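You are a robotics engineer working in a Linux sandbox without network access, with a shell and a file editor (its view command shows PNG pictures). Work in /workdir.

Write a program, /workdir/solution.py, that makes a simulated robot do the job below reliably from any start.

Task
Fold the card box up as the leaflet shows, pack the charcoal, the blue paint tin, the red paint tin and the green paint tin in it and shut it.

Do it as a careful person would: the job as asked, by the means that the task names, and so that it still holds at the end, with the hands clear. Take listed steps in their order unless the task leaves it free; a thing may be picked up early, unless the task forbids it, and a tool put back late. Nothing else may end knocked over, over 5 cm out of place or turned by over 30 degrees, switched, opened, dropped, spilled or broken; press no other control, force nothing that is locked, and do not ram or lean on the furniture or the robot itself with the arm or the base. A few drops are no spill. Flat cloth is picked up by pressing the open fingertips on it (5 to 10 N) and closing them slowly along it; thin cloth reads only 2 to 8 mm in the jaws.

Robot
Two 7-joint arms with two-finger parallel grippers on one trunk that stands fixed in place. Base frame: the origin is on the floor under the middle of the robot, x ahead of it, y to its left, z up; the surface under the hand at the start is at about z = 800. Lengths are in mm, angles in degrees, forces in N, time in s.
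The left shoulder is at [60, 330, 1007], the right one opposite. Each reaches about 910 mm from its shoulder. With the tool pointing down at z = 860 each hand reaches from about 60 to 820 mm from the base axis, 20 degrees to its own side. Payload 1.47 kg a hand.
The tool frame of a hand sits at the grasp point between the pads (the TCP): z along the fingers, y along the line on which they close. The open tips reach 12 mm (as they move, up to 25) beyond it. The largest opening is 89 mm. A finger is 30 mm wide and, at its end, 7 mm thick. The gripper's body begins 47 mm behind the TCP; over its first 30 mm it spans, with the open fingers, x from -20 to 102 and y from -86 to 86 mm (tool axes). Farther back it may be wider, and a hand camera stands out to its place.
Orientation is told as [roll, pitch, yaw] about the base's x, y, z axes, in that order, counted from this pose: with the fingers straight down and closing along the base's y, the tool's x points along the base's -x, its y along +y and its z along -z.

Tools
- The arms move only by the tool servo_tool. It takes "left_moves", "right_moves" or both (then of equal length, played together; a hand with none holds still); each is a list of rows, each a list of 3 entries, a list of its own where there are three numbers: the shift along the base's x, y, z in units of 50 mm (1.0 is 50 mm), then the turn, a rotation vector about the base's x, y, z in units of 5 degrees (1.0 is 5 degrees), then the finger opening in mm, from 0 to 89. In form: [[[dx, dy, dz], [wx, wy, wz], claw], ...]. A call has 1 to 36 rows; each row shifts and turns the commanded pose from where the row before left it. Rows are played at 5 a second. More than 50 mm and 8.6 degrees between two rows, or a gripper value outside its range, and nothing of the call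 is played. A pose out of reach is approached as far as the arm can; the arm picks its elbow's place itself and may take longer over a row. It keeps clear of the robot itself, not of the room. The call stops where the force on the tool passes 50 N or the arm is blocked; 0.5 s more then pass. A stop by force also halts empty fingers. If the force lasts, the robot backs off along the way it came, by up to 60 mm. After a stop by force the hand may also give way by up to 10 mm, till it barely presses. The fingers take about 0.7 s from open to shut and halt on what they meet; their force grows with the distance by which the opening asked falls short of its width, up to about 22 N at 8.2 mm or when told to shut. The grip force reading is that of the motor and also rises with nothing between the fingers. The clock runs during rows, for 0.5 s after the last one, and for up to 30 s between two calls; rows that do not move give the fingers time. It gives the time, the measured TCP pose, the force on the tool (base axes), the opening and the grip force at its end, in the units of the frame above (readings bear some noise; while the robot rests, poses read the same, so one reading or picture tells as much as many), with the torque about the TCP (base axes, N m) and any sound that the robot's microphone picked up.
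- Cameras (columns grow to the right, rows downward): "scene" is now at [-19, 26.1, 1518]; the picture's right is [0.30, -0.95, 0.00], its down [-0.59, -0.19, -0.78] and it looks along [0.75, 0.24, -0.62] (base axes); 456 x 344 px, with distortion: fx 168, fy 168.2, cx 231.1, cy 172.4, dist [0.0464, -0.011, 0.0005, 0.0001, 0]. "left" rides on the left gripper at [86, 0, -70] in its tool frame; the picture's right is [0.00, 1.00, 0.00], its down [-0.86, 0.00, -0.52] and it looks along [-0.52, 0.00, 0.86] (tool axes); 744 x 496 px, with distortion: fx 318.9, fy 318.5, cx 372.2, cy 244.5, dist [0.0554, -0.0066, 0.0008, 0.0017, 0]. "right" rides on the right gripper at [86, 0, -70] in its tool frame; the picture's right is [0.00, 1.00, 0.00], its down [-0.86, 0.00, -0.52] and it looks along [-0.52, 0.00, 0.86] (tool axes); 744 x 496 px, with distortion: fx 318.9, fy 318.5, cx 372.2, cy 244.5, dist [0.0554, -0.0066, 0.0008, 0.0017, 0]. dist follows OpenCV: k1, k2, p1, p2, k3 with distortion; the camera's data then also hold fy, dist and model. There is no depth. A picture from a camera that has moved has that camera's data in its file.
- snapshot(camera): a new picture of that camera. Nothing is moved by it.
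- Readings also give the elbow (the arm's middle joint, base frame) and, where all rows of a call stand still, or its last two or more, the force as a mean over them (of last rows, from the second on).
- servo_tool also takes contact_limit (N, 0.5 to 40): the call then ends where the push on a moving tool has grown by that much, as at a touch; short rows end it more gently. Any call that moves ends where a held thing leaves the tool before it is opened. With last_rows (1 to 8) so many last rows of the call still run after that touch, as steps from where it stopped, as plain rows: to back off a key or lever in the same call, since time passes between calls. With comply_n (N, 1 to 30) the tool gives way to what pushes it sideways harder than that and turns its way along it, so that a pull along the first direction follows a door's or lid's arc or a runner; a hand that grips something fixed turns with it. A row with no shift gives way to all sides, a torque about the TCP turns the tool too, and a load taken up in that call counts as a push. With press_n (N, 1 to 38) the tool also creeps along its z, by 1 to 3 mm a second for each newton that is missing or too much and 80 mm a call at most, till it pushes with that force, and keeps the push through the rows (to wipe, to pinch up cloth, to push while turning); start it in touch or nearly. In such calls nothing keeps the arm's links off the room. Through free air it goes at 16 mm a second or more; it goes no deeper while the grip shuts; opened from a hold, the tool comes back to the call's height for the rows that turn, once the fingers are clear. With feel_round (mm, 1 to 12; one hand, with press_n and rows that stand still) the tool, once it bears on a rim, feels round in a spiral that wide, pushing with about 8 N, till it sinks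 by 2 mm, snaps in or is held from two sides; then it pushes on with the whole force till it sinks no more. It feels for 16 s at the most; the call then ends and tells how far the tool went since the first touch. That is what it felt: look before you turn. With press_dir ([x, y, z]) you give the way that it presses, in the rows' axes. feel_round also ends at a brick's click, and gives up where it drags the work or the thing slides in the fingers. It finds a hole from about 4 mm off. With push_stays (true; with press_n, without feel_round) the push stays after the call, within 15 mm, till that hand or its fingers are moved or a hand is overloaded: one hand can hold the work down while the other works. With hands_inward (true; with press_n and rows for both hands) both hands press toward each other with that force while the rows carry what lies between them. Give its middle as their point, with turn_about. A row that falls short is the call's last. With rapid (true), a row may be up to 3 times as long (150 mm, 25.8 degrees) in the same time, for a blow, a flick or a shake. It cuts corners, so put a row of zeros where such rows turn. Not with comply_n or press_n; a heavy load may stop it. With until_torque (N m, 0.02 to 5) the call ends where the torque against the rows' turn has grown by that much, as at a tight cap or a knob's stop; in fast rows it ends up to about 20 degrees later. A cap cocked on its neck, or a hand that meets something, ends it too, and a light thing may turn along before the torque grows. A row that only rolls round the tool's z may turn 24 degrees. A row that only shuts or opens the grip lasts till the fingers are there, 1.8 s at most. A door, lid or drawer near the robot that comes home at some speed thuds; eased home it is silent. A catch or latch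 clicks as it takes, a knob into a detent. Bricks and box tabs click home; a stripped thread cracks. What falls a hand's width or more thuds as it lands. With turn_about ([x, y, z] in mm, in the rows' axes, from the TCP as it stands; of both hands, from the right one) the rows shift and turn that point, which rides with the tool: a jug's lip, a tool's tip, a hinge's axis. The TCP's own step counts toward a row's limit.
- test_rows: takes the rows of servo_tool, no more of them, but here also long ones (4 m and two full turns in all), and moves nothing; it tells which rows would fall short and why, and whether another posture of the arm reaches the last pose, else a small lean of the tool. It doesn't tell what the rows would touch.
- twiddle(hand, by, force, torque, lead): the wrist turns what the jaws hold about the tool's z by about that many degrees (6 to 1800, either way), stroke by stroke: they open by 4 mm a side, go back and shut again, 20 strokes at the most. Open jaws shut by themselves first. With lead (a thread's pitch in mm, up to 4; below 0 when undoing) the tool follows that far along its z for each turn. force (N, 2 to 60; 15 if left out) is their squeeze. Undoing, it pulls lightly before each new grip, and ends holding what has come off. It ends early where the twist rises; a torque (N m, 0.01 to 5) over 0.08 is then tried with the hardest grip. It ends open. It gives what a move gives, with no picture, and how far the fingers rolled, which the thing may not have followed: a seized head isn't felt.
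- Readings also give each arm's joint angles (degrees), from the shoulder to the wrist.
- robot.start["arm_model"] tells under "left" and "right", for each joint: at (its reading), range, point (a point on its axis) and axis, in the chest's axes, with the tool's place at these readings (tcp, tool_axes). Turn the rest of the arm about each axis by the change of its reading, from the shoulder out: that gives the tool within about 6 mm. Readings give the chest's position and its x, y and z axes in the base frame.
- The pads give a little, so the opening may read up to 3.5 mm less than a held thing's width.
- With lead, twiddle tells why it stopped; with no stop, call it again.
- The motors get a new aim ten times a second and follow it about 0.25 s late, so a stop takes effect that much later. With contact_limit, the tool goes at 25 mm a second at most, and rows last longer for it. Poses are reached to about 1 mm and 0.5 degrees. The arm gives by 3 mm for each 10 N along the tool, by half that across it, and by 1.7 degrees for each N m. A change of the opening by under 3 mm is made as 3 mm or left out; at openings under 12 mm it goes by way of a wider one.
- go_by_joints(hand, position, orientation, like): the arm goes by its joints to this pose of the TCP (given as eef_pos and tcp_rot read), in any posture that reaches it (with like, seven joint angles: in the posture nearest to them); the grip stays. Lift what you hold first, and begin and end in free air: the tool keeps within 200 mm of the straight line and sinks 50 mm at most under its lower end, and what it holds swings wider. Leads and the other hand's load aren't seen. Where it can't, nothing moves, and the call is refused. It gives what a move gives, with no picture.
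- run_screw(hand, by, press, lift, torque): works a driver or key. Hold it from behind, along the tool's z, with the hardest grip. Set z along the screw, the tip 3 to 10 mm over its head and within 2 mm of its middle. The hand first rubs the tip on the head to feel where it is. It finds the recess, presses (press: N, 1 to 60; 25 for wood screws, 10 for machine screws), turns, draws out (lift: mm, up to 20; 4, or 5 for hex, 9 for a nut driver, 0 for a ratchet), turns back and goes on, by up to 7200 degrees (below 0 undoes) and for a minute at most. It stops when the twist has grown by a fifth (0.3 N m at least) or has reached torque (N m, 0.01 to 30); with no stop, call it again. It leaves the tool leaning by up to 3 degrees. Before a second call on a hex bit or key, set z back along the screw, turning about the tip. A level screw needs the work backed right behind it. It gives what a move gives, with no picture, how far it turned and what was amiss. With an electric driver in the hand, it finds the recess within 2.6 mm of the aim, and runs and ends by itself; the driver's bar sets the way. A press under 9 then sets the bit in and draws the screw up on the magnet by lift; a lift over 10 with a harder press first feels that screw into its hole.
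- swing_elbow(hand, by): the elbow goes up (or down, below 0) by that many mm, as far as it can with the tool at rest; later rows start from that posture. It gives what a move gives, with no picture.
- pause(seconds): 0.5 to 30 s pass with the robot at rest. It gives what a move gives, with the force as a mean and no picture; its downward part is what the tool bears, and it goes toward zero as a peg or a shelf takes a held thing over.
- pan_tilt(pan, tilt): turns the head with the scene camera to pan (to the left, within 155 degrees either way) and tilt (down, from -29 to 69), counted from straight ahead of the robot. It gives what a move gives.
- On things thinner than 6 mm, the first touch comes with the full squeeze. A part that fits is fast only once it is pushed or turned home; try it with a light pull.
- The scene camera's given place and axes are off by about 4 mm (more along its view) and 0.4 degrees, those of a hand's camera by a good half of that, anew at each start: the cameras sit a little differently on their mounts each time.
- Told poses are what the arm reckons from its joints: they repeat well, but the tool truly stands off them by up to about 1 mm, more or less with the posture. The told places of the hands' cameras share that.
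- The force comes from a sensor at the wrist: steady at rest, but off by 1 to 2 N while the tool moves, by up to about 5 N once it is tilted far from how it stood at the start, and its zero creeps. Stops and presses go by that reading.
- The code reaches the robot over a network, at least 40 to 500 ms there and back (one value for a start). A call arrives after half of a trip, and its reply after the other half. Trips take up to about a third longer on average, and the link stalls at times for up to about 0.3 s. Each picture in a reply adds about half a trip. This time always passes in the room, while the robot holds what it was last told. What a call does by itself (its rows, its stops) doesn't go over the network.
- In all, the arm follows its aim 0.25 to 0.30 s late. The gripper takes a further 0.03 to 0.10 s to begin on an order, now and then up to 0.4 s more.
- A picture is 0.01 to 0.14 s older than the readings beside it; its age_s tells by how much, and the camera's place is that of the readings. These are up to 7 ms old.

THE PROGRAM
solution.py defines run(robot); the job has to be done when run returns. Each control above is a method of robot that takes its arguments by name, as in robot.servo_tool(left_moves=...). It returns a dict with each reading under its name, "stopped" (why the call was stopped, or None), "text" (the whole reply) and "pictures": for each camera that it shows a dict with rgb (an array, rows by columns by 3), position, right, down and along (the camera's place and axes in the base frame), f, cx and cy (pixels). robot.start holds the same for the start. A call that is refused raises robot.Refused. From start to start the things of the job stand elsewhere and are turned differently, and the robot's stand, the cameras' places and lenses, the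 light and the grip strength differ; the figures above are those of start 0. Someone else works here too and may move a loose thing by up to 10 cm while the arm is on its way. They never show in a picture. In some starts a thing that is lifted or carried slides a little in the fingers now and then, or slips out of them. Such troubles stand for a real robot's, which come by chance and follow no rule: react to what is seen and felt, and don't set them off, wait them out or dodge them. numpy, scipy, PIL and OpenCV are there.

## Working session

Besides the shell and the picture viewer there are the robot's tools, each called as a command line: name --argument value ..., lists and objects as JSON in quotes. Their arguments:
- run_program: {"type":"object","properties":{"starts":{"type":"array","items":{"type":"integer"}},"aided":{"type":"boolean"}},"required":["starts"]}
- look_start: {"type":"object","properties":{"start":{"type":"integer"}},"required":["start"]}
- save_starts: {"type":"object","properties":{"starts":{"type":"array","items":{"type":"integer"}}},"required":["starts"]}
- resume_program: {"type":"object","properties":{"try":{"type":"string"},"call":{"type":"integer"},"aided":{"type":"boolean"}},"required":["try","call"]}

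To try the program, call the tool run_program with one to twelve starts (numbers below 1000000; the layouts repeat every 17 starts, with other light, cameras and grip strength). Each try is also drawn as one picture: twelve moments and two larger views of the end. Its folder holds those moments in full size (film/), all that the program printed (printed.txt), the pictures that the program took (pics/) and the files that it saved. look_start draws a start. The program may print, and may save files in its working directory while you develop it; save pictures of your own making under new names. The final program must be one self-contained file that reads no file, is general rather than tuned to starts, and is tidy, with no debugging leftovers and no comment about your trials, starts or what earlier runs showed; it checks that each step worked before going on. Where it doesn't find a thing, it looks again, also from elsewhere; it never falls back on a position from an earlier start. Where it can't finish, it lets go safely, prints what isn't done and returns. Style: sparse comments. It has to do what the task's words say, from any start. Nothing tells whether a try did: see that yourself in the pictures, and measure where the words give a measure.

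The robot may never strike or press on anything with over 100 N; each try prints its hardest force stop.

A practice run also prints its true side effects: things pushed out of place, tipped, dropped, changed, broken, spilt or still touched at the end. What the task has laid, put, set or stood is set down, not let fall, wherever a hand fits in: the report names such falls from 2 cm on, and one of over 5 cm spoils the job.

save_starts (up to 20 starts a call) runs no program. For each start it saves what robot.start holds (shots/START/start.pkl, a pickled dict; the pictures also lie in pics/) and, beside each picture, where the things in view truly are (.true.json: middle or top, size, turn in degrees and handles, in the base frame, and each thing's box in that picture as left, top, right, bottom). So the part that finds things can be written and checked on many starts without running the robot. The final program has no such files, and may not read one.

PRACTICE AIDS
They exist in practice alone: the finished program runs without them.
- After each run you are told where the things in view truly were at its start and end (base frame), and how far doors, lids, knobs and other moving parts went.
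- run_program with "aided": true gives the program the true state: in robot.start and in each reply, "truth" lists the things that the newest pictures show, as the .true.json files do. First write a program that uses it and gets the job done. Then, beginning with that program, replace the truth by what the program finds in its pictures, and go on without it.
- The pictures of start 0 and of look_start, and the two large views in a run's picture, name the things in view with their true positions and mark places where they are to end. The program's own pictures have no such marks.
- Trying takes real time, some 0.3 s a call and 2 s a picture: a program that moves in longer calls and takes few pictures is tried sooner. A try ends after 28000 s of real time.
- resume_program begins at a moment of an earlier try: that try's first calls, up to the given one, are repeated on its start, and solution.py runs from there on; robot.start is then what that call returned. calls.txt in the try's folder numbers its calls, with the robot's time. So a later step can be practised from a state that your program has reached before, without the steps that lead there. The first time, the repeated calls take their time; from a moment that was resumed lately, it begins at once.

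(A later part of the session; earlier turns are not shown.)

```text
start 348: the program ran to its end; ended at 1208 s after 513 calls; force stops 0; side effects: none; picture: runs/123_start348/film.png
truly, at the start (base frame, mm): card box middle [564.0, 252.0, 801.0], turned 26.0 degrees; charcoal middle [708.0, -10.0, 819.0], turned 134.0 degrees; card box inside top [563.0, 253.0, 803.0], turned 26.0 degrees; blue paint tin middle [581.0, -168.0, 819.0], turned 121.0 degrees; red paint tin middle [581.0, -75.0, 819.0], turned 136.0 degrees; green paint tin middle [674.0, -87.0, 819.0], turned 151.0 degrees; card box left side middle [458.0, 200.0, 801.0], turned to 0.0 degrees (shut 90.0, open 0.0); card box left back ear middle [411.0, 296.0, 801.0], turned to 0.0 degrees (shut 90.0, open 0.0); card box left front ear middle [506.0, 103.0, 801.0], turned to -0.0 degrees (shut 90.0, open 0.0); card box left lid wing middle [374.0, 395.0, 801.0], turned to 0.0 degrees (shut 90.0, open 0.0); card box back wall middle [516.0, 348.0, 801.0], turned to -0.0 degrees (shut 90.0, open 0.0); goods board middle [633.0, -76.0, 804.0], turned 131.0 degrees; card box lid middle [471.0, 439.0, 801.0], turned to -0.0 degrees (shut 90.0, open 0.0); card box front wall middle [611.0, 155.0, 801.0], turned to -0.0 degrees (shut 90.0, open 0.0); card box wall top middle [624.0, 130.0, 801.0], turned to -0.0 degrees (shut 90.0, open 0.0)
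truly, at the end (base frame, mm): card box middle [481.0, 87.0, 801.0], turned 0.0 degrees; card box lid middle [481.0, 94.0, 852.0], turned to 93.1 degrees (shut 90.0, open 0.0); card box wall top middle [481.0, 8.0, 853.0], turned to 81.8 degrees (shut 90.0, open 0.0); card box right lid wing middle [566.0, 91.0, 832.0], turned to 95.8 degrees (shut 90.0, open 0.0); card box lid flap middle [481.0, 17.0, 830.0], turned to 86.6 degrees (shut 90.0, open 0.0); card box inner wall middle [481.0, 12.0, 828.0], turned to 97.3 degrees (shut 90.0, open 0.0); card box front wall middle [481.0, 5.0, 827.0], turned to 89.5 degrees (shut 90.0, open 0.0); card box right side middle [572.0, 87.0, 827.0], turned to 89.9 degrees (shut 90.0, open 0.0); card box left lid wing middle [394.0, 91.0, 832.0], turned to 89.6 degrees (shut 90.0, open 0.0); card box back wall middle [480.0, 170.0, 827.0], turned to 87.6 degrees (shut 90.0, open 0.0); card box right front ear middle [543.0, 9.0, 827.0], turned to 89.6 degrees (shut 90.0, open 0.0); card box right back ear middle [543.0, 166.0, 827.0], turned to 89.5 degrees (shut 90.0, open 0.0); card box left side middle [389.0, 87.0, 827.0], turned to 89.5 degrees (shut 90.0, open 0.0); tube tray middle [460.0, -500.0, 815.0], turned 90.0 degrees; goods board middle [633.0, -76.0, 804.0], turned 131.0 degrees; paint tube middle [556.0, -543.0, 812.0], turned 84.0 degrees
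truly, parts that move: card box left side turns from 90 (shut) to 0 (open) degrees: 0 at the start, 0 to 155.5 on the way, 89.5 at the end; card box left back ear turns from 90 (shut) to 0 (open) degrees: 0 at the start, -61.2 to 148.5 on the way, 90 at the end; card box left front ear turns from 90 (shut) to 0 (open) degrees: -0 at the start, -61.2 to 148.2 on the way, 89.6 at the end; card box left lid wing turns from 90 (shut) to 0 (open) degrees: 0 at the start, 0 to 161.2 on the way, 89.6 at the end; card box back wall turns from 90 (shut) to 0 (open) degrees: -0 at the start, -0 to 90.5 on the way, 87.6 at the end; card box lid turns from 90 (shut) to 0 (open) degrees: -0 at the start, -1.9 to 93.1 on the way, 93.1 at the end; card box front wall turns from 90 (shut) to 0 (open) degrees: -0 at the start, -0.1 to 90.5 on the way, 89.5 at the end; card box wall top turns from 90 (shut) to 0 (open) degrees: -0 at the start, -1 to 84.2 on the way, 81.8 at the end
fold up the sides: not right yet
fold up the sides: not right yet
The box is folded, packed and shut.

start 349: the program ran to its end; ended at 1088 s after 440 calls; force stops 0; side effects: none; picture: runs/123_start349/film.png
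truly, at the start (base frame, mm): card box middle [588.0, 171.0, 801.0], turned 10.0 degrees; charcoal middle [653.0, -161.0, 819.0], turned 162.0 degrees; card box inside top [588.0, 173.0, 803.0], turned 10.0 degrees; blue paint tin middle [612.0, -360.0, 819.0], turned 149.0 degrees; red paint tin middle [570.0, -277.0, 819.0], turned 164.0 degrees; green paint tin middle [657.0, -245.0, 819.0], turned 179.0 degrees; card box left side middle [473.0, 150.0, 801.0], turned to 0.0 degrees (shut 90.0, open 0.0); card box left front ear middle [492.0, 44.0, 801.0], turned to -0.0 degrees (shut 90.0, open 0.0); card box left back ear middle [454.0, 255.0, 801.0], turned to 0.0 degrees (shut 90.0, open 0.0); card box front wall middle [607.0, 65.0, 801.0], turned to -0.0 degrees (shut 90.0, open 0.0); card box wall top middle [613.0, 37.0, 801.0], turned to -0.0 degrees (shut 90.0, open 0.0); card box inner wall middle [618.0, 9.0, 801.0], turned to -0.0 degrees (shut 90.0, open 0.0); card box back wall middle [570.0, 276.0, 801.0], turned to -0.0 degrees (shut 90.0, open 0.0); tube tray middle [510.0, -650.0, 815.0], turned 90.0 degrees; card box left lid wing middle [446.0, 361.0, 801.0], turned to 0.0 degrees (shut 90.0, open 0.0); card box right side middle [704.0, 192.0, 801.0], turned to 0.0 degrees (shut 90.0, open 0.0)
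truly, at the end (base frame, mm): card box middle [528.0, 51.0, 801.0], turned 0.0 degrees; card box lid middle [528.0, 58.0, 852.0], turned to 92.6 degrees (shut 90.0, open 0.0); card box wall top middle [529.0, -27.0, 853.0], turned to 79.2 degrees (shut 90.0, open 0.0); card box lid flap middle [529.0, -19.0, 831.0], turned to 87.1 degrees (shut 90.0, open 0.0); card box right lid wing middle [613.0, 56.0, 833.0], turned to 94.4 degrees (shut 90.0, open 0.0); card box inner wall middle [529.0, -24.0, 829.0], turned to 99.8 degrees (shut 90.0, open 0.0); card box front wall middle [529.0, -31.0, 827.0], turned to 89.6 degrees (shut 90.0, open 0.0); card box left lid wing middle [441.0, 54.0, 833.0], turned to 90.4 degrees (shut 90.0, open 0.0); card box right side middle [619.0, 52.0, 827.0], turned to 90.7 degrees (shut 90.0, open 0.0); card box back wall middle [527.0, 134.0, 827.0], turned to 87.5 degrees (shut 90.0, open 0.0); card box right front ear middle [591.0, -27.0, 827.0], turned to 89.6 degrees (shut 90.0, open 0.0); card box right back ear middle [590.0, 130.0, 827.0], turned to 89.5 degrees (shut 90.0, open 0.0); card box left side middle [436.0, 50.0, 827.0], turned to 89.5 degrees (shut 90.0, open 0.0); goods board middle [616.0, -255.0, 804.0], turned 159.0 degrees; tube tray middle [510.0, -650.0, 815.0], turned 90.0 degrees
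truly, parts that move: card box left side turns from 90 (shut) to 0 (open) degrees: 0 at the start, 0 to 146.8 on the way, 89.5 at the end; card box left front ear turns from 90 (shut) to 0 (open) degrees: -0 at the start, -28 to 147.6 on the way, 89.6 at the end; card box left back ear turns from 90 (shut) to 0 (open) degrees: 0 at the start, -27.9 to 146.2 on the way, 90 at the end; card box front wall turns from 90 (shut) to 0 (open) degrees: -0 at the start, -0.1 to 90.6 on the way, 89.6 at the end; card box wall top turns from 90 (shut) to 0 (open) degrees: -0 at the start, -0 to 81.8 on the way, 79.2 at the end; card box inner wall turns from 90 (shut) to 0 (open) degrees: -0 at the start, -0 to 110.1 on the way, 99.8 at the end; card box back wall turns from 90 (shut) to 0 (open) degrees: -0 at the start, -0 to 90.5 on the way, 87.5 at the end; card box left lid wing turns from 90 (shut) to 0 (open) degrees: 0 at the start, 0 to 159.9 on the way, 90.4 at the end
The box is folded, packed and shut.

start 352: the program ran to its end; ended at 1022 s after 430 calls; force stops 0; side effects: none; picture: runs/123_start352/film.png
truly, at the start (base frame, mm): card box middle [502.0, 250.0, 801.0], turned -9.0 degrees; charcoal middle [517.0, -26.0, 819.0], turned 161.0 degrees; card box inside top [502.0, 252.0, 803.0], turned -9.0 degrees; blue paint tin middle [476.0, -224.0, 819.0], turned 148.0 degrees; red paint tin middle [434.0, -141.0, 819.0], turned 163.0 degrees; green paint tin middle [521.0, -109.0, 819.0], turned 178.0 degrees; goods board middle [480.0, -119.0, 804.0], turned 158.0 degrees; card box left front ear middle [370.0, 161.0, 801.0], turned to -0.0 degrees (shut 90.0, open 0.0); card box left side middle [386.0, 268.0, 801.0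], turned to 0.0 degrees (shut 90.0, open 0.0); card box inner wall middle [477.0, 87.0, 801.0], turned to -0.0 degrees (shut 90.0, open 0.0); card box wall top middle [482.0, 115.0, 801.0], turned to -0.0 degrees (shut 90.0, open 0.0); card box front wall middle [486.0, 144.0, 801.0], turned to -0.0 degrees (shut 90.0, open 0.0); card box left back ear middle [403.0, 373.0, 801.0], turned to 0.0 degrees (shut 90.0, open 0.0); card box back wall middle [518.0, 356.0, 801.0], turned to -0.0 degrees (shut 90.0, open 0.0); card box right front ear middle [602.0, 126.0, 801.0], turned to -0.0 degrees (shut 90.0, open 0.0); card box left lid wing middle [429.0, 476.0, 801.0], turned to 0.0 degrees (shut 90.0, open 0.0)
truly, at the end (base frame, mm): card box middle [474.0, 145.0, 801.0], turned -1.0 degrees; card box lid middle [474.0, 152.0, 852.0], turned to 93.0 degrees (shut 90.0, open 0.0); card box wall top middle [472.0, 66.0, 853.0], turned to 81.3 degrees (shut 90.0, open 0.0); card box right lid wing middle [559.0, 147.0, 832.0], turned to 95.5 degrees (shut 90.0, open 0.0); card box lid flap middle [472.0, 74.0, 830.0], turned to 86.7 degrees (shut 90.0, open 0.0); card box inner wall middle [472.0, 70.0, 828.0], turned to 97.8 degrees (shut 90.0, open 0.0); card box front wall middle [472.0, 63.0, 827.0], turned to 89.5 degrees (shut 90.0, open 0.0); card box right side middle [565.0, 142.0, 827.0], turned to 90.0 degrees (shut 90.0, open 0.0); card box left lid wing middle [387.0, 151.0, 832.0], turned to 90.0 degrees (shut 90.0, open 0.0); card box back wall middle [476.0, 227.0, 827.0], turned to 87.6 degrees (shut 90.0, open 0.0); card box right front ear middle [534.0, 65.0, 827.0], turned to 89.6 degrees (shut 90.0, open 0.0); card box right back ear middle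 [539.0, 221.0, 827.0], turned to 89.5 degrees (shut 90.0, open 0.0); card box left side middle [382.0, 147.0, 827.0], turned to 89.5 degrees (shut 90.0, open 0.0); goods board middle [480.0, -119.0, 804.0], turned 158.0 degrees; tube tray middle [410.0, -500.0, 815.0], turned 90.0 degrees; rinsing jar middle [670.0, -320.0, 850.0], turned 90.0 degrees
truly, parts that move: card box left front ear turns from 90 (shut) to 0 (open) degrees: -0 at the start, -54.7 to 148 on the way, 89.6 at the end; card box left side turns from 90 (shut) to 0 (open) degrees: 0 at the start, 0 to 153.6 on the way, 89.5 at the end; card box inner wall turns from 90 (shut) to 0 (open) degrees: -0 at the start, -0 to 109.7 on the way, 97.8 at the end; card box wall top turns from 90 (shut) to 0 (open) degrees: -0 at the start, -1.6 to 83.6 on the way, 81.3 at the end; card box front wall turns from 90 (shut) to 0 (open) degrees: -0 at the start, -0.1 to 90.6 on the way, 89.5 at the end; card box left back ear turns from 90 (shut) to 0 (open) degrees: 0 at the start, -54.6 to 145.1 on the way, 89.9 at the end; card box back wall turns from 90 (shut) to 0 (open) degrees: -0 at the start, -0 to 90.5 on the way, 87.6 at the end; card box right front ear turns from 90 (shut) to 0 (open) degrees: -0 at the start, -35.8 to 148.2 on the way, 89.6 at the end
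The box is folded, packed and shut.

start 353: the program ran to its end; ended at 1290 s after 502 calls; force stops 0; side effects: none; picture: runs/123_start353/film.png
truly, at the start (base frame, mm): card box middle [584.0, 289.0, 801.0], turned 13.0 degrees; charcoal middle [689.0, 17.0, 819.0], turned 164.0 degrees; card box inside top [584.0, 291.0, 803.0], turned 13.0 degrees; blue paint tin middle [656.0, -183.0, 819.0], turned 151.0 degrees; red paint tin middle [610.0, -102.0, 819.0], turned 166.0 degrees; green paint tin middle [697.0, -66.0, 819.0], turned -179.0 degrees; card box left side middle [470.0, 262.0, 801.0], turned to 0.0 degrees (shut 90.0, open 0.0); card box left front ear middle [496.0, 157.0, 801.0], turned to -0.0 degrees (shut 90.0, open 0.0); card box left back ear middle [446.0, 365.0, 801.0], turned to 0.0 degrees (shut 90.0, open 0.0); tube tray middle [510.0, -500.0, 815.0], turned 90.0 degrees; paint tube middle [606.0, -543.0, 812.0], turned 84.0 degrees; card box front wall middle [609.0, 185.0, 801.0], turned to -0.0 degrees (shut 90.0, open 0.0); card box wall top middle [616.0, 156.0, 801.0], turned to -0.0 degrees (shut 90.0, open 0.0); card box back wall middle [559.0, 393.0, 801.0], turned to -0.0 degrees (shut 90.0, open 0.0); paint tube middle [654.0, -543.0, 812.0], turned 95.0 degrees; card box inner wall middle [623.0, 129.0, 801.0], turned to -0.0 degrees (shut 90.0, open 0.0)
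truly, at the end (base frame, mm): card box middle [534.0, 185.0, 801.0], turned -2.0 degrees; card box inside top [534.0, 187.0, 803.0], turned -2.0 degrees; card box lid middle [534.0, 192.0, 849.0], turned to 94.3 degrees (shut 90.0, open 0.0); card box wall top middle [532.0, 107.0, 853.0], turned to 82.3 degrees (shut 90.0, open 0.0); card box inner wall middle [532.0, 111.0, 828.0], turned to 96.8 degrees (shut 90.0, open 0.0); card box right lid wing middle [620.0, 187.0, 830.0], turned to 94.8 degrees (shut 90.0, open 0.0); card box lid flap middle [532.0, 115.0, 825.0], turned to 85.5 degrees (shut 90.0, open 0.0); card box front wall middle [532.0, 104.0, 827.0], turned to 89.5 degrees (shut 90.0, open 0.0); card box right side middle [626.0, 183.0, 827.0], turned to 90.2 degrees (shut 90.0, open 0.0); card box back wall middle [536.0, 268.0, 827.0], turned to 88.1 degrees (shut 90.0, open 0.0); card box left lid wing middle [447.0, 192.0, 829.0], turned to 90.0 degrees (shut 90.0, open 0.0); card box right front ear middle [594.0, 105.0, 827.0], turned to 89.6 degrees (shut 90.0, open 0.0); card box right back ear middle [599.0, 262.0, 827.0], turned to 89.5 degrees (shut 90.0, open 0.0); card box left side middle [443.0, 188.0, 827.0], turned to 89.6 degrees (shut 90.0, open 0.0); tube tray middle [510.0, -500.0, 815.0], turned 90.0 degrees; goods board middle [656.0, -77.0, 804.0], turned 161.0 degrees
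truly, parts that move: card box left side turns from 90 (shut) to 0 (open) degrees: 0 at the start, 0 to 153.9 on the way, 89.6 at the end; card box left front ear turns from 90 (shut) to 0 (open) degrees: -0 at the start, -55.8 to 148.2 on the way, 89.6 at the end; card box left back ear turns from 90 (shut) to 0 (open) degrees: 0 at the start, -55.8 to 144.7 on the way, 89.5 at the end; card box front wall turns from 90 (shut) to 0 (open) degrees: -0 at the start, -0.1 to 90.5 on the way, 89.5 at the end; card box wall top turns from 90 (shut) to 0 (open) degrees: -0 at the start, -0 to 84.8 on the way, 82.3 at the end; card box back wall turns from 90 (shut) to 0 (open) degrees: -0 at the start, -0 to 90.5 on the way, 88.1 at the end; card box inner wall turns from 90 (shut) to 0 (open) degrees: -0 at the start, -0.2 to 109.6 on the way, 96.8 at the end; card box left lid wing turns from 90 (shut) to 0 (open) degrees: 0 at the start, 0 to 158.7 on the way, 90 at the end
fold up the sides: not right yet
The box is folded, packed and shut.

start 354: the program ran to its end; ended at 1038 s after 433 calls; force stops 0; side effects: none; picture: runs/123_start354/film.png
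truly, at the start (base frame, mm): card box middle [544.0, 253.0, 801.0], turned -15.0 degrees; charcoal middle [702.0, 4.0, 819.0], turned 137.0 degrees; card box inside top [544.0, 255.0, 803.0], turned -15.0 degrees; blue paint tin middle [583.0, -160.0, 819.0], turned 124.0 degrees; red paint tin middle [579.0, -66.0, 819.0], turned 139.0 degrees; green paint tin middle [672.0, -74.0, 819.0], turned 154.0 degrees; card box left front ear middle [402.0, 180.0, 801.0], turned to -0.0 degrees (shut 90.0, open 0.0); card box left side middle [431.0, 284.0, 801.0], turned to 0.0 degrees (shut 90.0, open 0.0); card box wall top middle [508.0, 122.0, 801.0], turned to -0.0 degrees (shut 90.0, open 0.0); card box front wall middle [515.0, 150.0, 801.0], turned to -0.0 degrees (shut 90.0, open 0.0); card box inner wall middle [500.0, 94.0, 801.0], turned to -0.0 degrees (shut 90.0, open 0.0); card box left back ear middle [459.0, 387.0, 801.0], turned to 0.0 degrees (shut 90.0, open 0.0); card box right front ear middle [628.0, 118.0, 801.0], turned to -0.0 degrees (shut 90.0, open 0.0); card box back wall middle [572.0, 356.0, 801.0], turned to -0.0 degrees (shut 90.0, open 0.0); goods board middle [630.0, -65.0, 804.0], turned 134.0 degrees; card box right side middle [657.0, 222.0, 801.0], turned to 0.0 degrees (shut 90.0, open 0.0)
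truly, at the end (base frame, mm): card box middle [481.0, 104.0, 801.0], turned -2.0 degrees; card box inside top [481.0, 106.0, 803.0], turned -2.0 degrees; card box lid middle [481.0, 111.0, 850.0], turned to 94.2 degrees (shut 90.0, open 0.0); card box wall top middle [479.0, 25.0, 853.0], turned to 84.6 degrees (shut 90.0, open 0.0); card box right lid wing middle [567.0, 106.0, 830.0], turned to 94.7 degrees (shut 90.0, open 0.0); card box inner wall middle [479.0, 29.0, 828.0], turned to 94.6 degrees (shut 90.0, open 0.0); card box lid flap middle [479.0, 34.0, 826.0], turned to 85.6 degrees (shut 90.0, open 0.0); card box front wall middle [479.0, 22.0, 827.0], turned to 89.5 degrees (shut 90.0, open 0.0); card box right side middle [572.0, 101.0, 827.0], turned to 90.1 degrees (shut 90.0, open 0.0); card box back wall middle [483.0, 187.0, 827.0], turned to 87.7 degrees (shut 90.0, open 0.0); card box left lid wing middle [394.0, 111.0, 830.0], turned to 90.5 degrees (shut 90.0, open 0.0); card box right front ear middle [541.0, 24.0, 827.0], turned to 89.6 degrees (shut 90.0, open 0.0); card box right back ear middle [546.0, 181.0, 827.0], turned to 89.5 degrees (shut 90.0, open 0.0); card box left side middle [390.0, 107.0, 827.0], turned to 89.9 degrees (shut 90.0, open 0.0); goods board middle [630.0, -65.0, 804.0], turned 134.0 degrees; tube tray middle [460.0, -550.0, 815.0], turned 90.0 degrees
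truly, parts that move: card box left front ear turns from 90 (shut) to 0 (open) degrees: -0 at the start, -58.9 to 151.3 on the way, 89.6 at the end; card box left side turns from 90 (shut) to 0 (open) degrees: 0 at the start, 0 to 154.8 on the way, 89.9 at the end; card box wall top turns from 90 (shut) to 0 (open) degrees: -0 at the start, -0.1 to 86.6 on the way, 84.6 at the end; card box front wall turns from 90 (shut) to 0 (open) degrees: -0 at the start, -0.1 to 90.5 on the way, 89.5 at the end; card box inner wall turns from 90 (shut) to 0 (open) degrees: -0 at the start, -0 to 108.8 on the way, 94.6 at the end; card box left back ear turns from 90 (shut) to 0 (open) degrees: 0 at the start, -58.9 to 147.9 on the way, 89.5 at the end; card box right front ear turns from 90 (shut) to 0 (open) degrees: -0 at the start, -29.4 to 147.9 on the way, 89.6 at the end; card box back wall turns from 90 (shut) to 0 (open) degrees: -0 at the start, -0.1 to 90.5 on the way, 87.7 at the end
The box is folded, packed and shut.

start 355: the program ran to its end; ended at 1016 s after 445 calls; force stops 0; side effects: none; picture: runs/123_start355/film.png
truly, at the start (base frame, mm): card box middle [546.0, 226.0, 801.0], turned 16.0 degrees; charcoal middle [538.0, -242.0, 819.0], turned -1.0 degrees; card box inside top [545.0, 228.0, 803.0], turned 16.0 degrees; blue paint tin middle [518.0, -40.0, 819.0], turned -14.0 degrees; red paint tin middle [583.0, -107.0, 819.0], turned 1.0 degrees; green paint tin middle [509.0, -164.0, 819.0], turned 16.0 degrees; card box left side middle [433.0, 193.0, 801.0], turned to 0.0 degrees (shut 90.0, open 0.0); card box left front ear middle [464.0, 90.0, 801.0], turned to -0.0 degrees (shut 90.0, open 0.0); card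 box left back ear middle [403.0, 296.0, 801.0], turned to 0.0 degrees (shut 90.0, open 0.0); goods board middle [546.0, -143.0, 804.0], turned -4.0 degrees; card box front wall middle [576.0, 124.0, 801.0], turned to -0.0 degrees (shut 90.0, open 0.0); card box wall top middle [584.0, 96.0, 801.0], turned to -0.0 degrees (shut 90.0, open 0.0); card box inner wall middle [592.0, 69.0, 801.0], turned to -0.0 degrees (shut 90.0, open 0.0); card box back wall middle [515.0, 329.0, 801.0], turned to -0.0 degrees (shut 90.0, open 0.0); card box left lid wing middle [383.0, 400.0, 801.0], turned to 0.0 degrees (shut 90.0, open 0.0); card box right side middle [658.0, 260.0, 801.0], turned to 0.0 degrees (shut 90.0, open 0.0)
truly, at the end (base frame, mm): card box middle [481.0, 103.0, 801.0], turned 1.0 degrees; card box inside top [481.0, 105.0, 803.0], turned 1.0 degrees; card box lid middle [481.0, 110.0, 850.0], turned to 94.0 degrees (shut 90.0, open 0.0); card box wall top middle [482.0, 24.0, 853.0], turned to 83.5 degrees (shut 90.0, open 0.0); card box right lid wing middle [566.0, 109.0, 831.0], turned to 95.1 degrees (shut 90.0, open 0.0); card box lid flap middle [482.0, 33.0, 827.0], turned to 85.8 degrees (shut 90.0, open 0.0); card box inner wall middle [482.0, 28.0, 828.0], turned to 95.7 degrees (shut 90.0, open 0.0); card box front wall middle [482.0, 21.0, 827.0], turned to 89.5 degrees (shut 90.0, open 0.0); card box right side middle [572.0, 104.0, 827.0], turned to 89.9 degrees (shut 90.0, open 0.0); card box back wall middle [479.0, 186.0, 827.0], turned to 87.6 degrees (shut 90.0, open 0.0); card box left lid wing middle [394.0, 106.0, 831.0], turned to 90.0 degrees (shut 90.0, open 0.0); card box right front ear middle [544.0, 25.0, 827.0], turned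 to 89.6 degrees (shut 90.0, open 0.0); card box right back ear middle [542.0, 182.0, 827.0], turned to 89.5 degrees (shut 90.0, open 0.0); card box left side middle [389.0, 101.0, 827.0], turned to 89.6 degrees (shut 90.0, open 0.0); tube tray middle [460.0, -550.0, 815.0], turned 90.0 degrees; goods board middle [546.0, -143.0, 804.0], turned -4.0 degrees
truly, parts that move: card box left side turns from 90 (shut) to 0 (open) degrees: 0 at the start, 0 to 152.6 on the way, 89.6 at the end; card box left front ear turns from 90 (shut) to 0 (open) degrees: -0 at the start, -51.2 to 147.5 on the way, 89.6 at the end; card box left back ear turns from 90 (shut) to 0 (open) degrees: 0 at the start, -51.1 to 146.1 on the way, 89.5 at the end; card box front wall turns from 90 (shut) to 0 (open) degrees: -0 at the start, -0.1 to 90.5 on the way, 89.5 at the end; card box wall top turns from 90 (shut) to 0 (open) degrees: -0 at the start, -0 to 85.7 on the way, 83.5 at the end; card box inner wall turns from 90 (shut) to 0 (open) degrees: -0 at the start, -0.1 to 108.9 on the way, 95.7 at the end; card box back wall turns from 90 (shut) to 0 (open) degrees: -0 at the start, -0 to 90.5 on the way, 87.6 at the end; card box left lid wing turns from 90 (shut) to 0 (open) degrees: 0 at the start, 0 to 161 on the way, 90 at the end
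The box is folded, packed and shut.

start 344: the program ran to its end; ended at 1021 s after 437 calls; force stops 0; side effects: none; picture: runs/123_start344/film.png
truly, at the start (base frame, mm): card box middle [537.0, 149.0, 801.0], turned 8.0 degrees; charcoal middle [409.0, -273.0, 819.0], turned -89.0 degrees; card box inside top [536.0, 151.0, 803.0], turned 8.0 degrees; blue paint tin middle [610.0, -244.0, 819.0], turned -102.0 degrees; red paint tin middle [546.0, -312.0, 819.0], turned -87.0 degrees; green paint tin middle [486.0, -240.0, 819.0], turned -72.0 degrees; card box left side middle [421.0, 133.0, 801.0], turned to 0.0 degrees (shut 90.0, open 0.0); card box left front ear middle [436.0, 27.0, 801.0], turned to -0.0 degrees (shut 90.0, open 0.0); goods board middle [509.0, -276.0, 804.0], turned -92.0 degrees; card box left back ear middle [406.0, 239.0, 801.0], turned to 0.0 degrees (shut 90.0, open 0.0); card box front wall middle [552.0, 43.0, 801.0], turned to -0.0 degrees (shut 90.0, open 0.0); card box wall top middle [556.0, 15.0, 801.0], turned to -0.0 degrees (shut 90.0, open 0.0); card box inner wall middle [560.0, -14.0, 801.0], turned to -0.0 degrees (shut 90.0, open 0.0); card box back wall middle [522.0, 256.0, 801.0], turned to -0.0 degrees (shut 90.0, open 0.0); card box left lid wing middle [402.0, 345.0, 801.0], turned to 0.0 degrees (shut 90.0, open 0.0); card box right side middle [653.0, 166.0, 801.0], turned to 0.0 degrees (shut 90.0, open 0.0)
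truly, at the end (base frame, mm): card box middle [471.0, 54.0, 801.0], turned -1.0 degrees; card box lid middle [471.0, 61.0, 852.0], turned to 92.6 degrees (shut 90.0, open 0.0); card box wall top middle [470.0, -25.0, 853.0], turned to 78.1 degrees (shut 90.0, open 0.0); card box lid flap middle [470.0, -16.0, 831.0], turned to 87.1 degrees (shut 90.0, open 0.0); card box right lid wing middle [557.0, 56.0, 833.0], turned to 95.1 degrees (shut 90.0, open 0.0); card box inner wall middle [470.0, -21.0, 829.0], turned to 100.9 degrees (shut 90.0, open 0.0); card box left lid wing middle [385.0, 59.0, 833.0], turned to 90.5 degrees (shut 90.0, open 0.0); card box front wall middle [470.0, -28.0, 827.0], turned to 89.6 degrees (shut 90.0, open 0.0); card box back wall middle [473.0, 137.0, 827.0], turned to 87.5 degrees (shut 90.0, open 0.0); card box right side middle [563.0, 52.0, 827.0], turned to 89.9 degrees (shut 90.0, open 0.0); card box right front ear middle [532.0, -26.0, 827.0], turned to 89.6 degrees (shut 90.0, open 0.0); card box right back ear middle [536.0, 131.0, 827.0], turned to 89.5 degrees (shut 90.0, open 0.0); card box left side middle [380.0, 56.0, 827.0], turned to 89.5 degrees (shut 90.0, open 0.0); goods board middle [509.0, -276.0, 804.0], turned -92.0 degrees; rinsing jar middle [670.0, -470.0, 850.0], turned 90.0 degrees; tube tray middle [410.0, -650.0, 815.0], turned 90.0 degrees
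truly, parts that move: card box left side turns from 90 (shut) to 0 (open) degrees: 0 at the start, 0 to 154.6 on the way, 89.5 at the end; card box left front ear turns from 90 (shut) to 0 (open) degrees: -0 at the start, -58.2 to 148.7 on the way, 89.6 at the end; card box left back ear turns from 90 (shut) to 0 (open) degrees: 0 at the start, -58.2 to 146.6 on the way, 90 at the end; card box front wall turns from 90 (shut) to 0 (open) degrees: -0 at the start, -0.1 to 90.6 on the way, 89.6 at the end; card box wall top turns from 90 (shut) to 0 (open) degrees: -0 at the start, -1.9 to 82 on the way, 78.1 at the end; card box inner wall turns from 90 (shut) to 0 (open) degrees: -0 at the start, -0.3 to 119.6 on the way, 100.9 at the end; card box back wall turns from 90 (shut) to 0 (open) degrees: -0 at the start, -0 to 90.5 on the way, 87.5 at the end; card box left lid wing turns from 90 (shut) to 0 (open) degrees: 0 at the start, 0 to 159 on the way, 90.5 at the end
The box is folded, packed and shut.

start 341: the program ran to its end; ended at 1088 s after 440 calls; force stops 0; side effects: none; picture: runs/123_start341/film.png
truly, at the start (base frame, mm): card box middle [581.0, 206.0, 801.0], turned -36.0 degrees; charcoal middle [666.0, -78.0, 819.0], turned -170.0 degrees; card box inside top [582.0, 208.0, 803.0], turned -36.0 degrees; blue paint tin middle [725.0, -272.0, 819.0], turned 177.0 degrees; red paint tin middle [648.0, -219.0, 819.0], turned -168.0 degrees; green paint tin middle [710.0, -149.0, 819.0], turned -153.0 degrees; card box left front ear middle [423.0, 189.0, 801.0], turned to -0.0 degrees (shut 90.0, open 0.0); card box inner wall middle [483.0, 74.0, 801.0], turned to -0.0 degrees (shut 90.0, open 0.0); card box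 wall top middle [500.0, 97.0, 801.0], turned to -0.0 degrees (shut 90.0, open 0.0); card box front wall middle [517.0, 120.0, 801.0], turned to -0.0 degrees (shut 90.0, open 0.0); card box left side middle [486.0, 276.0, 801.0], turned to 0.0 degrees (shut 90.0, open 0.0); goods board middle [678.0, -177.0, 804.0], turned -173.0 degrees; card box right front ear middle [611.0, 50.0, 801.0], turned to -0.0 degrees (shut 90.0, open 0.0); card box right side middle [675.0, 137.0, 801.0], turned to 0.0 degrees (shut 90.0, open 0.0); card box left back ear middle [550.0, 362.0, 801.0], turned to 0.0 degrees (shut 90.0, open 0.0); card box back wall middle [644.0, 293.0, 801.0], turned to -0.0 degrees (shut 90.0, open 0.0)
truly, at the end (base frame, mm): card box middle [531.0, 60.0, 801.0], turned 1.0 degrees; card box inside top [531.0, 62.0, 803.0], turned 1.0 degrees; card box lid middle [531.0, 67.0, 850.0], turned to 94.2 degrees (shut 90.0, open 0.0); card box wall top middle [533.0, -19.0, 853.0], turned to 81.9 degrees (shut 90.0, open 0.0); card box right lid wing middle [616.0, 66.0, 830.0], turned to 95.3 degrees (shut 90.0, open 0.0); card box inner wall middle [532.0, -15.0, 828.0], turned to 97.2 degrees (shut 90.0, open 0.0); card box lid flap middle [532.0, -10.0, 827.0], turned to 85.6 degrees (shut 90.0, open 0.0); card box front wall middle [533.0, -22.0, 827.0], turned to 89.5 degrees (shut 90.0, open 0.0); card box right side middle [622.0, 62.0, 827.0], turned to 90.1 degrees (shut 90.0, open 0.0); card box back wall middle [529.0, 143.0, 827.0], turned to 87.6 degrees (shut 90.0, open 0.0); card box left lid wing middle [444.0, 63.0, 830.0], turned to 89.8 degrees (shut 90.0, open 0.0); card box right front ear middle [595.0, -17.0, 827.0], turned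 to 89.6 degrees (shut 90.0, open 0.0); card box right back ear middle [592.0, 140.0, 827.0], turned to 89.5 degrees (shut 90.0, open 0.0); card box left side middle [439.0, 58.0, 827.0], turned to 89.6 degrees (shut 90.0, open 0.0); goods board middle [676.0, -172.0, 804.0], turned -174.0 degrees; tube tray middle [510.0, -600.0, 815.0], turned 90.0 degrees
truly, parts that move: card box left front ear turns from 90 (shut) to 0 (open) degrees: -0 at the start, -54.6 to 148.3 on the way, 89.6 at the end; card box inner wall turns from 90 (shut) to 0 (open) degrees: -0 at the start, -0 to 109.9 on the way, 97.2 at the end; card box wall top turns from 90 (shut) to 0 (open) degrees: -0 at the start, -0.1 to 84.3 on the way, 81.9 at the end; card box front wall turns from 90 (shut) to 0 (open) degrees: -0 at the start, -0.1 to 90.6 on the way, 89.5 at the end; card box left side turns from 90 (shut) to 0 (open) degrees: 0 at the start, 0 to 153.5 on the way, 89.6 at the end; card box right front ear turns from 90 (shut) to 0 (open) degrees: -0 at the start, -28 to 148.5 on the way, 89.6 at the end; card box right side turns from 90 (shut) to 0 (open) degrees: 0 at the start, 0 to 146.8 on the way, 90.1 at the end; card box left back ear turns from 90 (shut) to 0 (open) degrees: 0 at the start, -54.6 to 150.1 on the way, 89.5 at the end
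pack the green paint tin: it slipped from the fingers
The box is folded, packed and shut.

start 356: the program ran to its end; ended at 1176 s after 463 calls; force stops 0; side effects: none; picture: runs/123_start356/film.png
truly, at the start (base frame, mm): card box middle [609.0, 304.0, 801.0], turned -41.0 degrees; charcoal middle [487.0, -5.0, 819.0], turned -106.0 degrees; card box inside top [610.0, 306.0, 803.0], turned -41.0 degrees; blue paint tin middle [688.0, -35.0, 819.0], turned -119.0 degrees; red paint tin middle [607.0, -82.0, 819.0], turned -104.0 degrees; green paint tin middle [570.0, 4.0, 819.0], turned -89.0 degrees; tube tray middle [510.0, -500.0, 815.0], turned 90.0 degrees; card box left front ear middle [450.0, 300.0, 801.0], turned to -0.0 degrees (shut 90.0, open 0.0); card box inner wall middle [501.0, 180.0, 801.0], turned to -0.0 degrees (shut 90.0, open 0.0); card box wall top middle [519.0, 202.0, 801.0], turned to -0.0 degrees (shut 90.0, open 0.0); paint tube middle [606.0, -543.0, 812.0], turned 84.0 degrees; card box front wall middle [538.0, 223.0, 801.0], turned to -0.0 degrees (shut 90.0, open 0.0); paint tube middle [654.0, -543.0, 812.0], turned 95.0 degrees; card box left side middle [520.0, 381.0, 801.0], turned to 0.0 degrees (shut 90.0, open 0.0); card box right front ear middle [626.0, 147.0, 801.0], turned to -0.0 degrees (shut 90.0, open 0.0); paint tube middle [702.0, -543.0, 812.0], turned 84.0 degrees
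truly, at the end (base frame, mm): card box middle [536.0, 186.0, 801.0], turned -1.0 degrees; card box inside top [536.0, 188.0, 803.0], turned -1.0 degrees; card box lid middle [536.0, 193.0, 851.0], turned to 93.6 degrees (shut 90.0, open 0.0); card box wall top middle [535.0, 107.0, 853.0], turned to 76.7 degrees (shut 90.0, open 0.0); card box lid flap middle [535.0, 116.0, 828.0], turned to 86.2 degrees (shut 90.0, open 0.0); card box right lid wing middle [622.0, 189.0, 831.0], turned to 94.0 degrees (shut 90.0, open 0.0); card box inner wall middle [535.0, 111.0, 829.0], turned to 102.3 degrees (shut 90.0, open 0.0); card box front wall middle [535.0, 104.0, 827.0], turned to 89.6 degrees (shut 90.0, open 0.0); card box right side middle [627.0, 185.0, 827.0], turned to 90.1 degrees (shut 90.0, open 0.0); card box back wall middle [537.0, 269.0, 827.0], turned to 87.6 degrees (shut 90.0, open 0.0); card box right front ear middle [597.0, 107.0, 827.0], turned to 89.6 degrees (shut 90.0, open 0.0); card box right back ear middle [600.0, 263.0, 827.0], turned to 89.5 degrees (shut 90.0, open 0.0); card box left side middle [444.0, 187.0, 827.0], turned to 89.6 degrees (shut 90.0, open 0.0); goods board middle [582.0, -37.0, 804.0], turned -109.0 degrees; tube tray middle [510.0, -500.0, 815.0], turned 90.0 degrees; paint tube middle [606.0, -543.0, 812.0], turned 84.0 degrees
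truly, parts that move: card box left front ear turns from 90 (shut) to 0 (open) degrees: -0 at the start, -53.2 to 149.1 on the way, 89.6 at the end; card box inner wall turns from 90 (shut) to 0 (open) degrees: -0 at the start, -0 to 119.8 on the way, 102.3 at the end; card box wall top turns from 90 (shut) to 0 (open) degrees: -0 at the start, -0.3 to 80.5 on the way, 76.7 at the end; card box front wall turns from 90 (shut) to 0 (open) degrees: -0 at the start, -0.1 to 90.5 on the way, 89.6 at the end; card box left side turns from 90 (shut) to 0 (open) degrees: 0 at the start, 0 to 153.1 on the way, 89.6 at the end; card box right front ear turns from 90 (shut) to 0 (open) degrees: -0 at the start, -27.9 to 146.7 on the way, 89.6 at the end; card box left back ear turns from 90 (shut) to 0 (open) degrees: 0 at the start, -53.2 to 148.1 on the way, 89.5 at the end; card box back wall turns from 90 (shut) to 0 (open) degrees: -0 at the start, -0 to 90.5 on the way, 87.6 at the end
pack the blue paint tin: the fingers closed on nothing
The box is folded, packed and shut.
```

```bash
cd /workdir && cmp solution.py dev/final_123.py && cmp solution.py runs/123_start343/solution.py && echo "solution.py is the one tried"
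cat > dev/v18.py <<'E'
import glob,cv2,numpy as np
for cam,out in (('right','dev/s_packed.png'),('left','dev/s_shut.png')):
    ims=[]
    for n in (343,346,347,348,349,352,353,354,355,344,341,356):
        f=sorted(glob.glob(f'runs/123_start{n}/pics/*_{cam}.png'))[-1]
        im=cv2.resize(cv2.imread(f)[:330,90:654],(480,281),interpolation=cv2.INTER_AREA)
        cv2.putText(im,str(n),(5,20),0,.7,(0,255,255),2); ims.append(im)
    cv2.imwrite(out,np.vstack([np.hstack(ims[k:k+3]) for k in range(0,12,3)]))
E
python3 dev/v18.py; for n in 343 346 347 348 349 352 353 354 355 344 341 356; do echo "$n: $(tr '\n' '|' < runs/123_start$n/printed.txt)"; done
```

```text
solution.py is the one tried
343: fold up the sides: not right yet|The box is folded, packed and shut.|
346: The box is folded, packed and shut.|
347: The box is folded, packed and shut.|
348: fold up the sides: not right yet|fold up the sides: not right yet|The box is folded, packed and shut.|
349: The box is folded, packed and shut.|
352: The box is folded, packed and shut.|
353: fold up the sides: not right yet|The box is folded, packed and shut.|
354: The box is folded, packed and shut.|
355: The box is folded, packed and shut.|
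344: The box is folded, packed and shut.|
341: pack the green paint tin: it slipped from the fingers|The box is folded, packed and shut.|
356: pack the blue paint tin: the fingers closed on nothing|The box is folded, packed and shut.|
```

View /workdir/dev/s_packed.png

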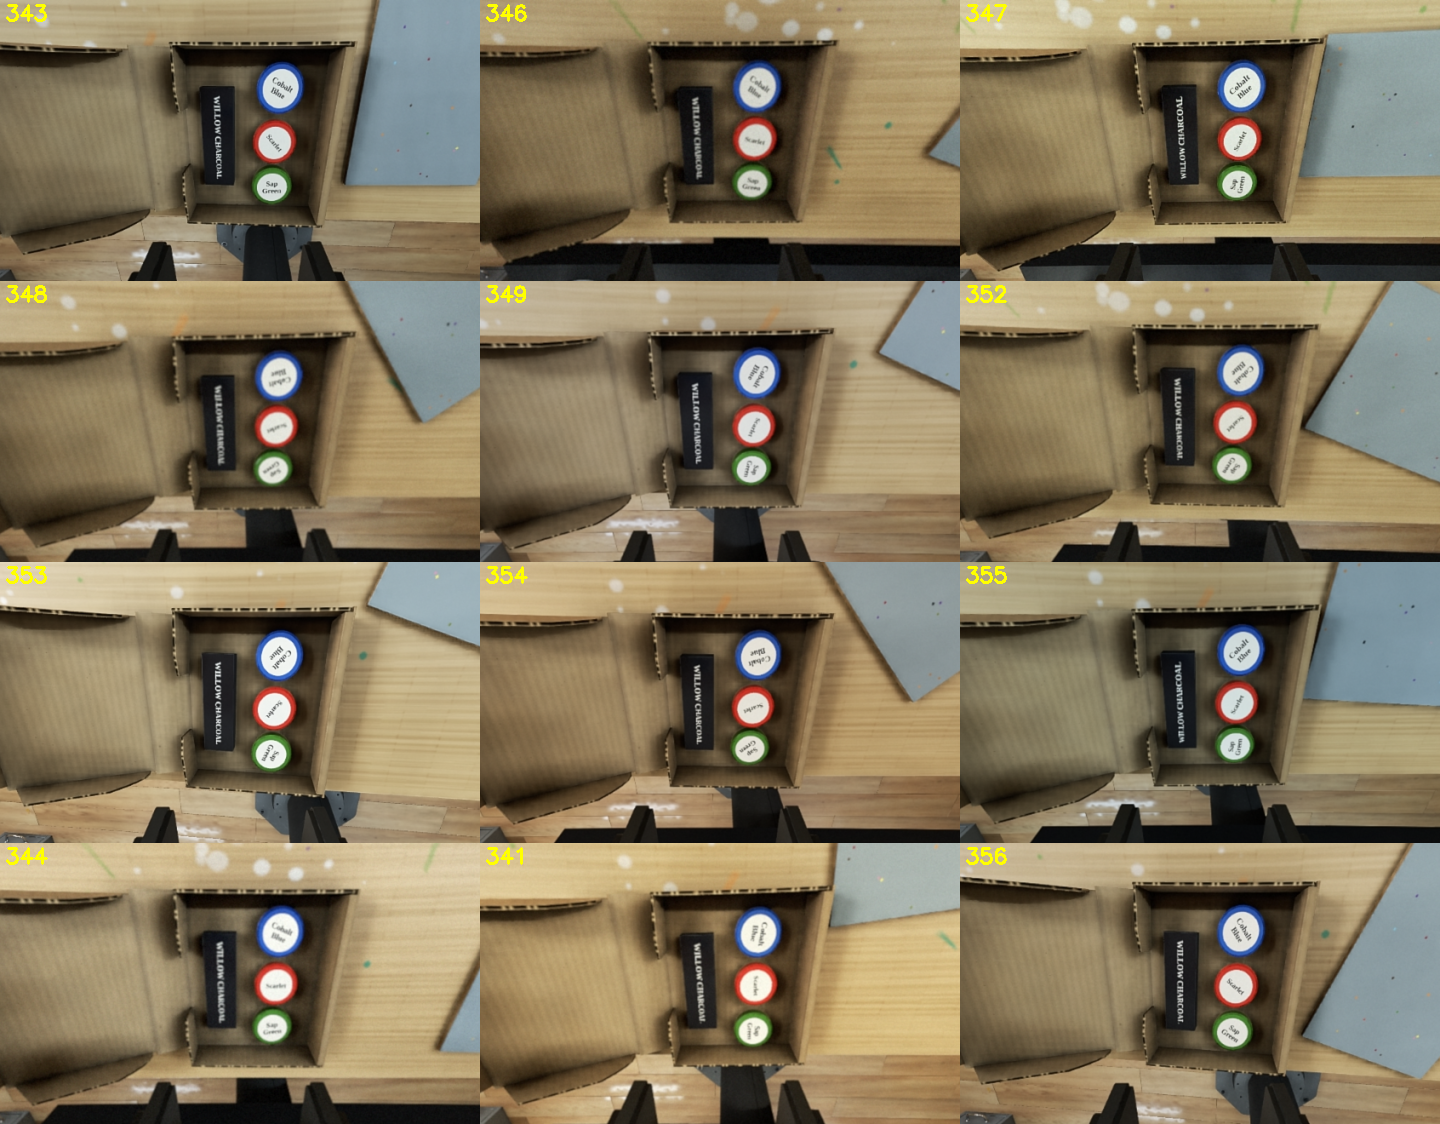

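View /workdir/dev/s_shut.png

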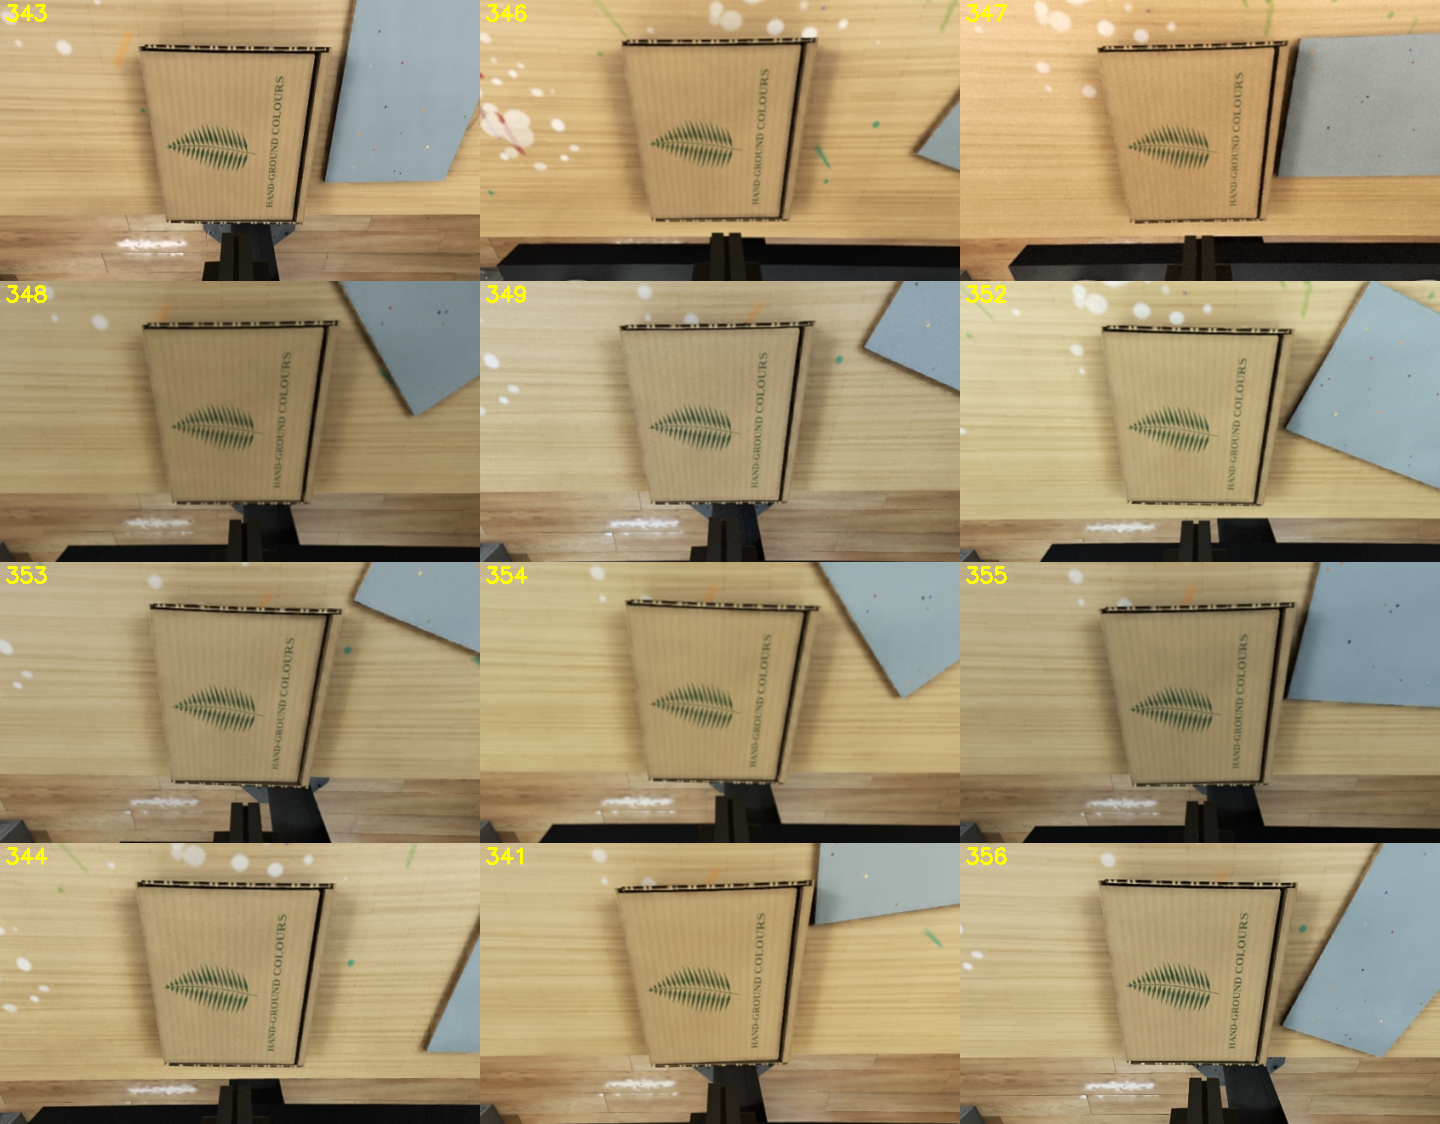

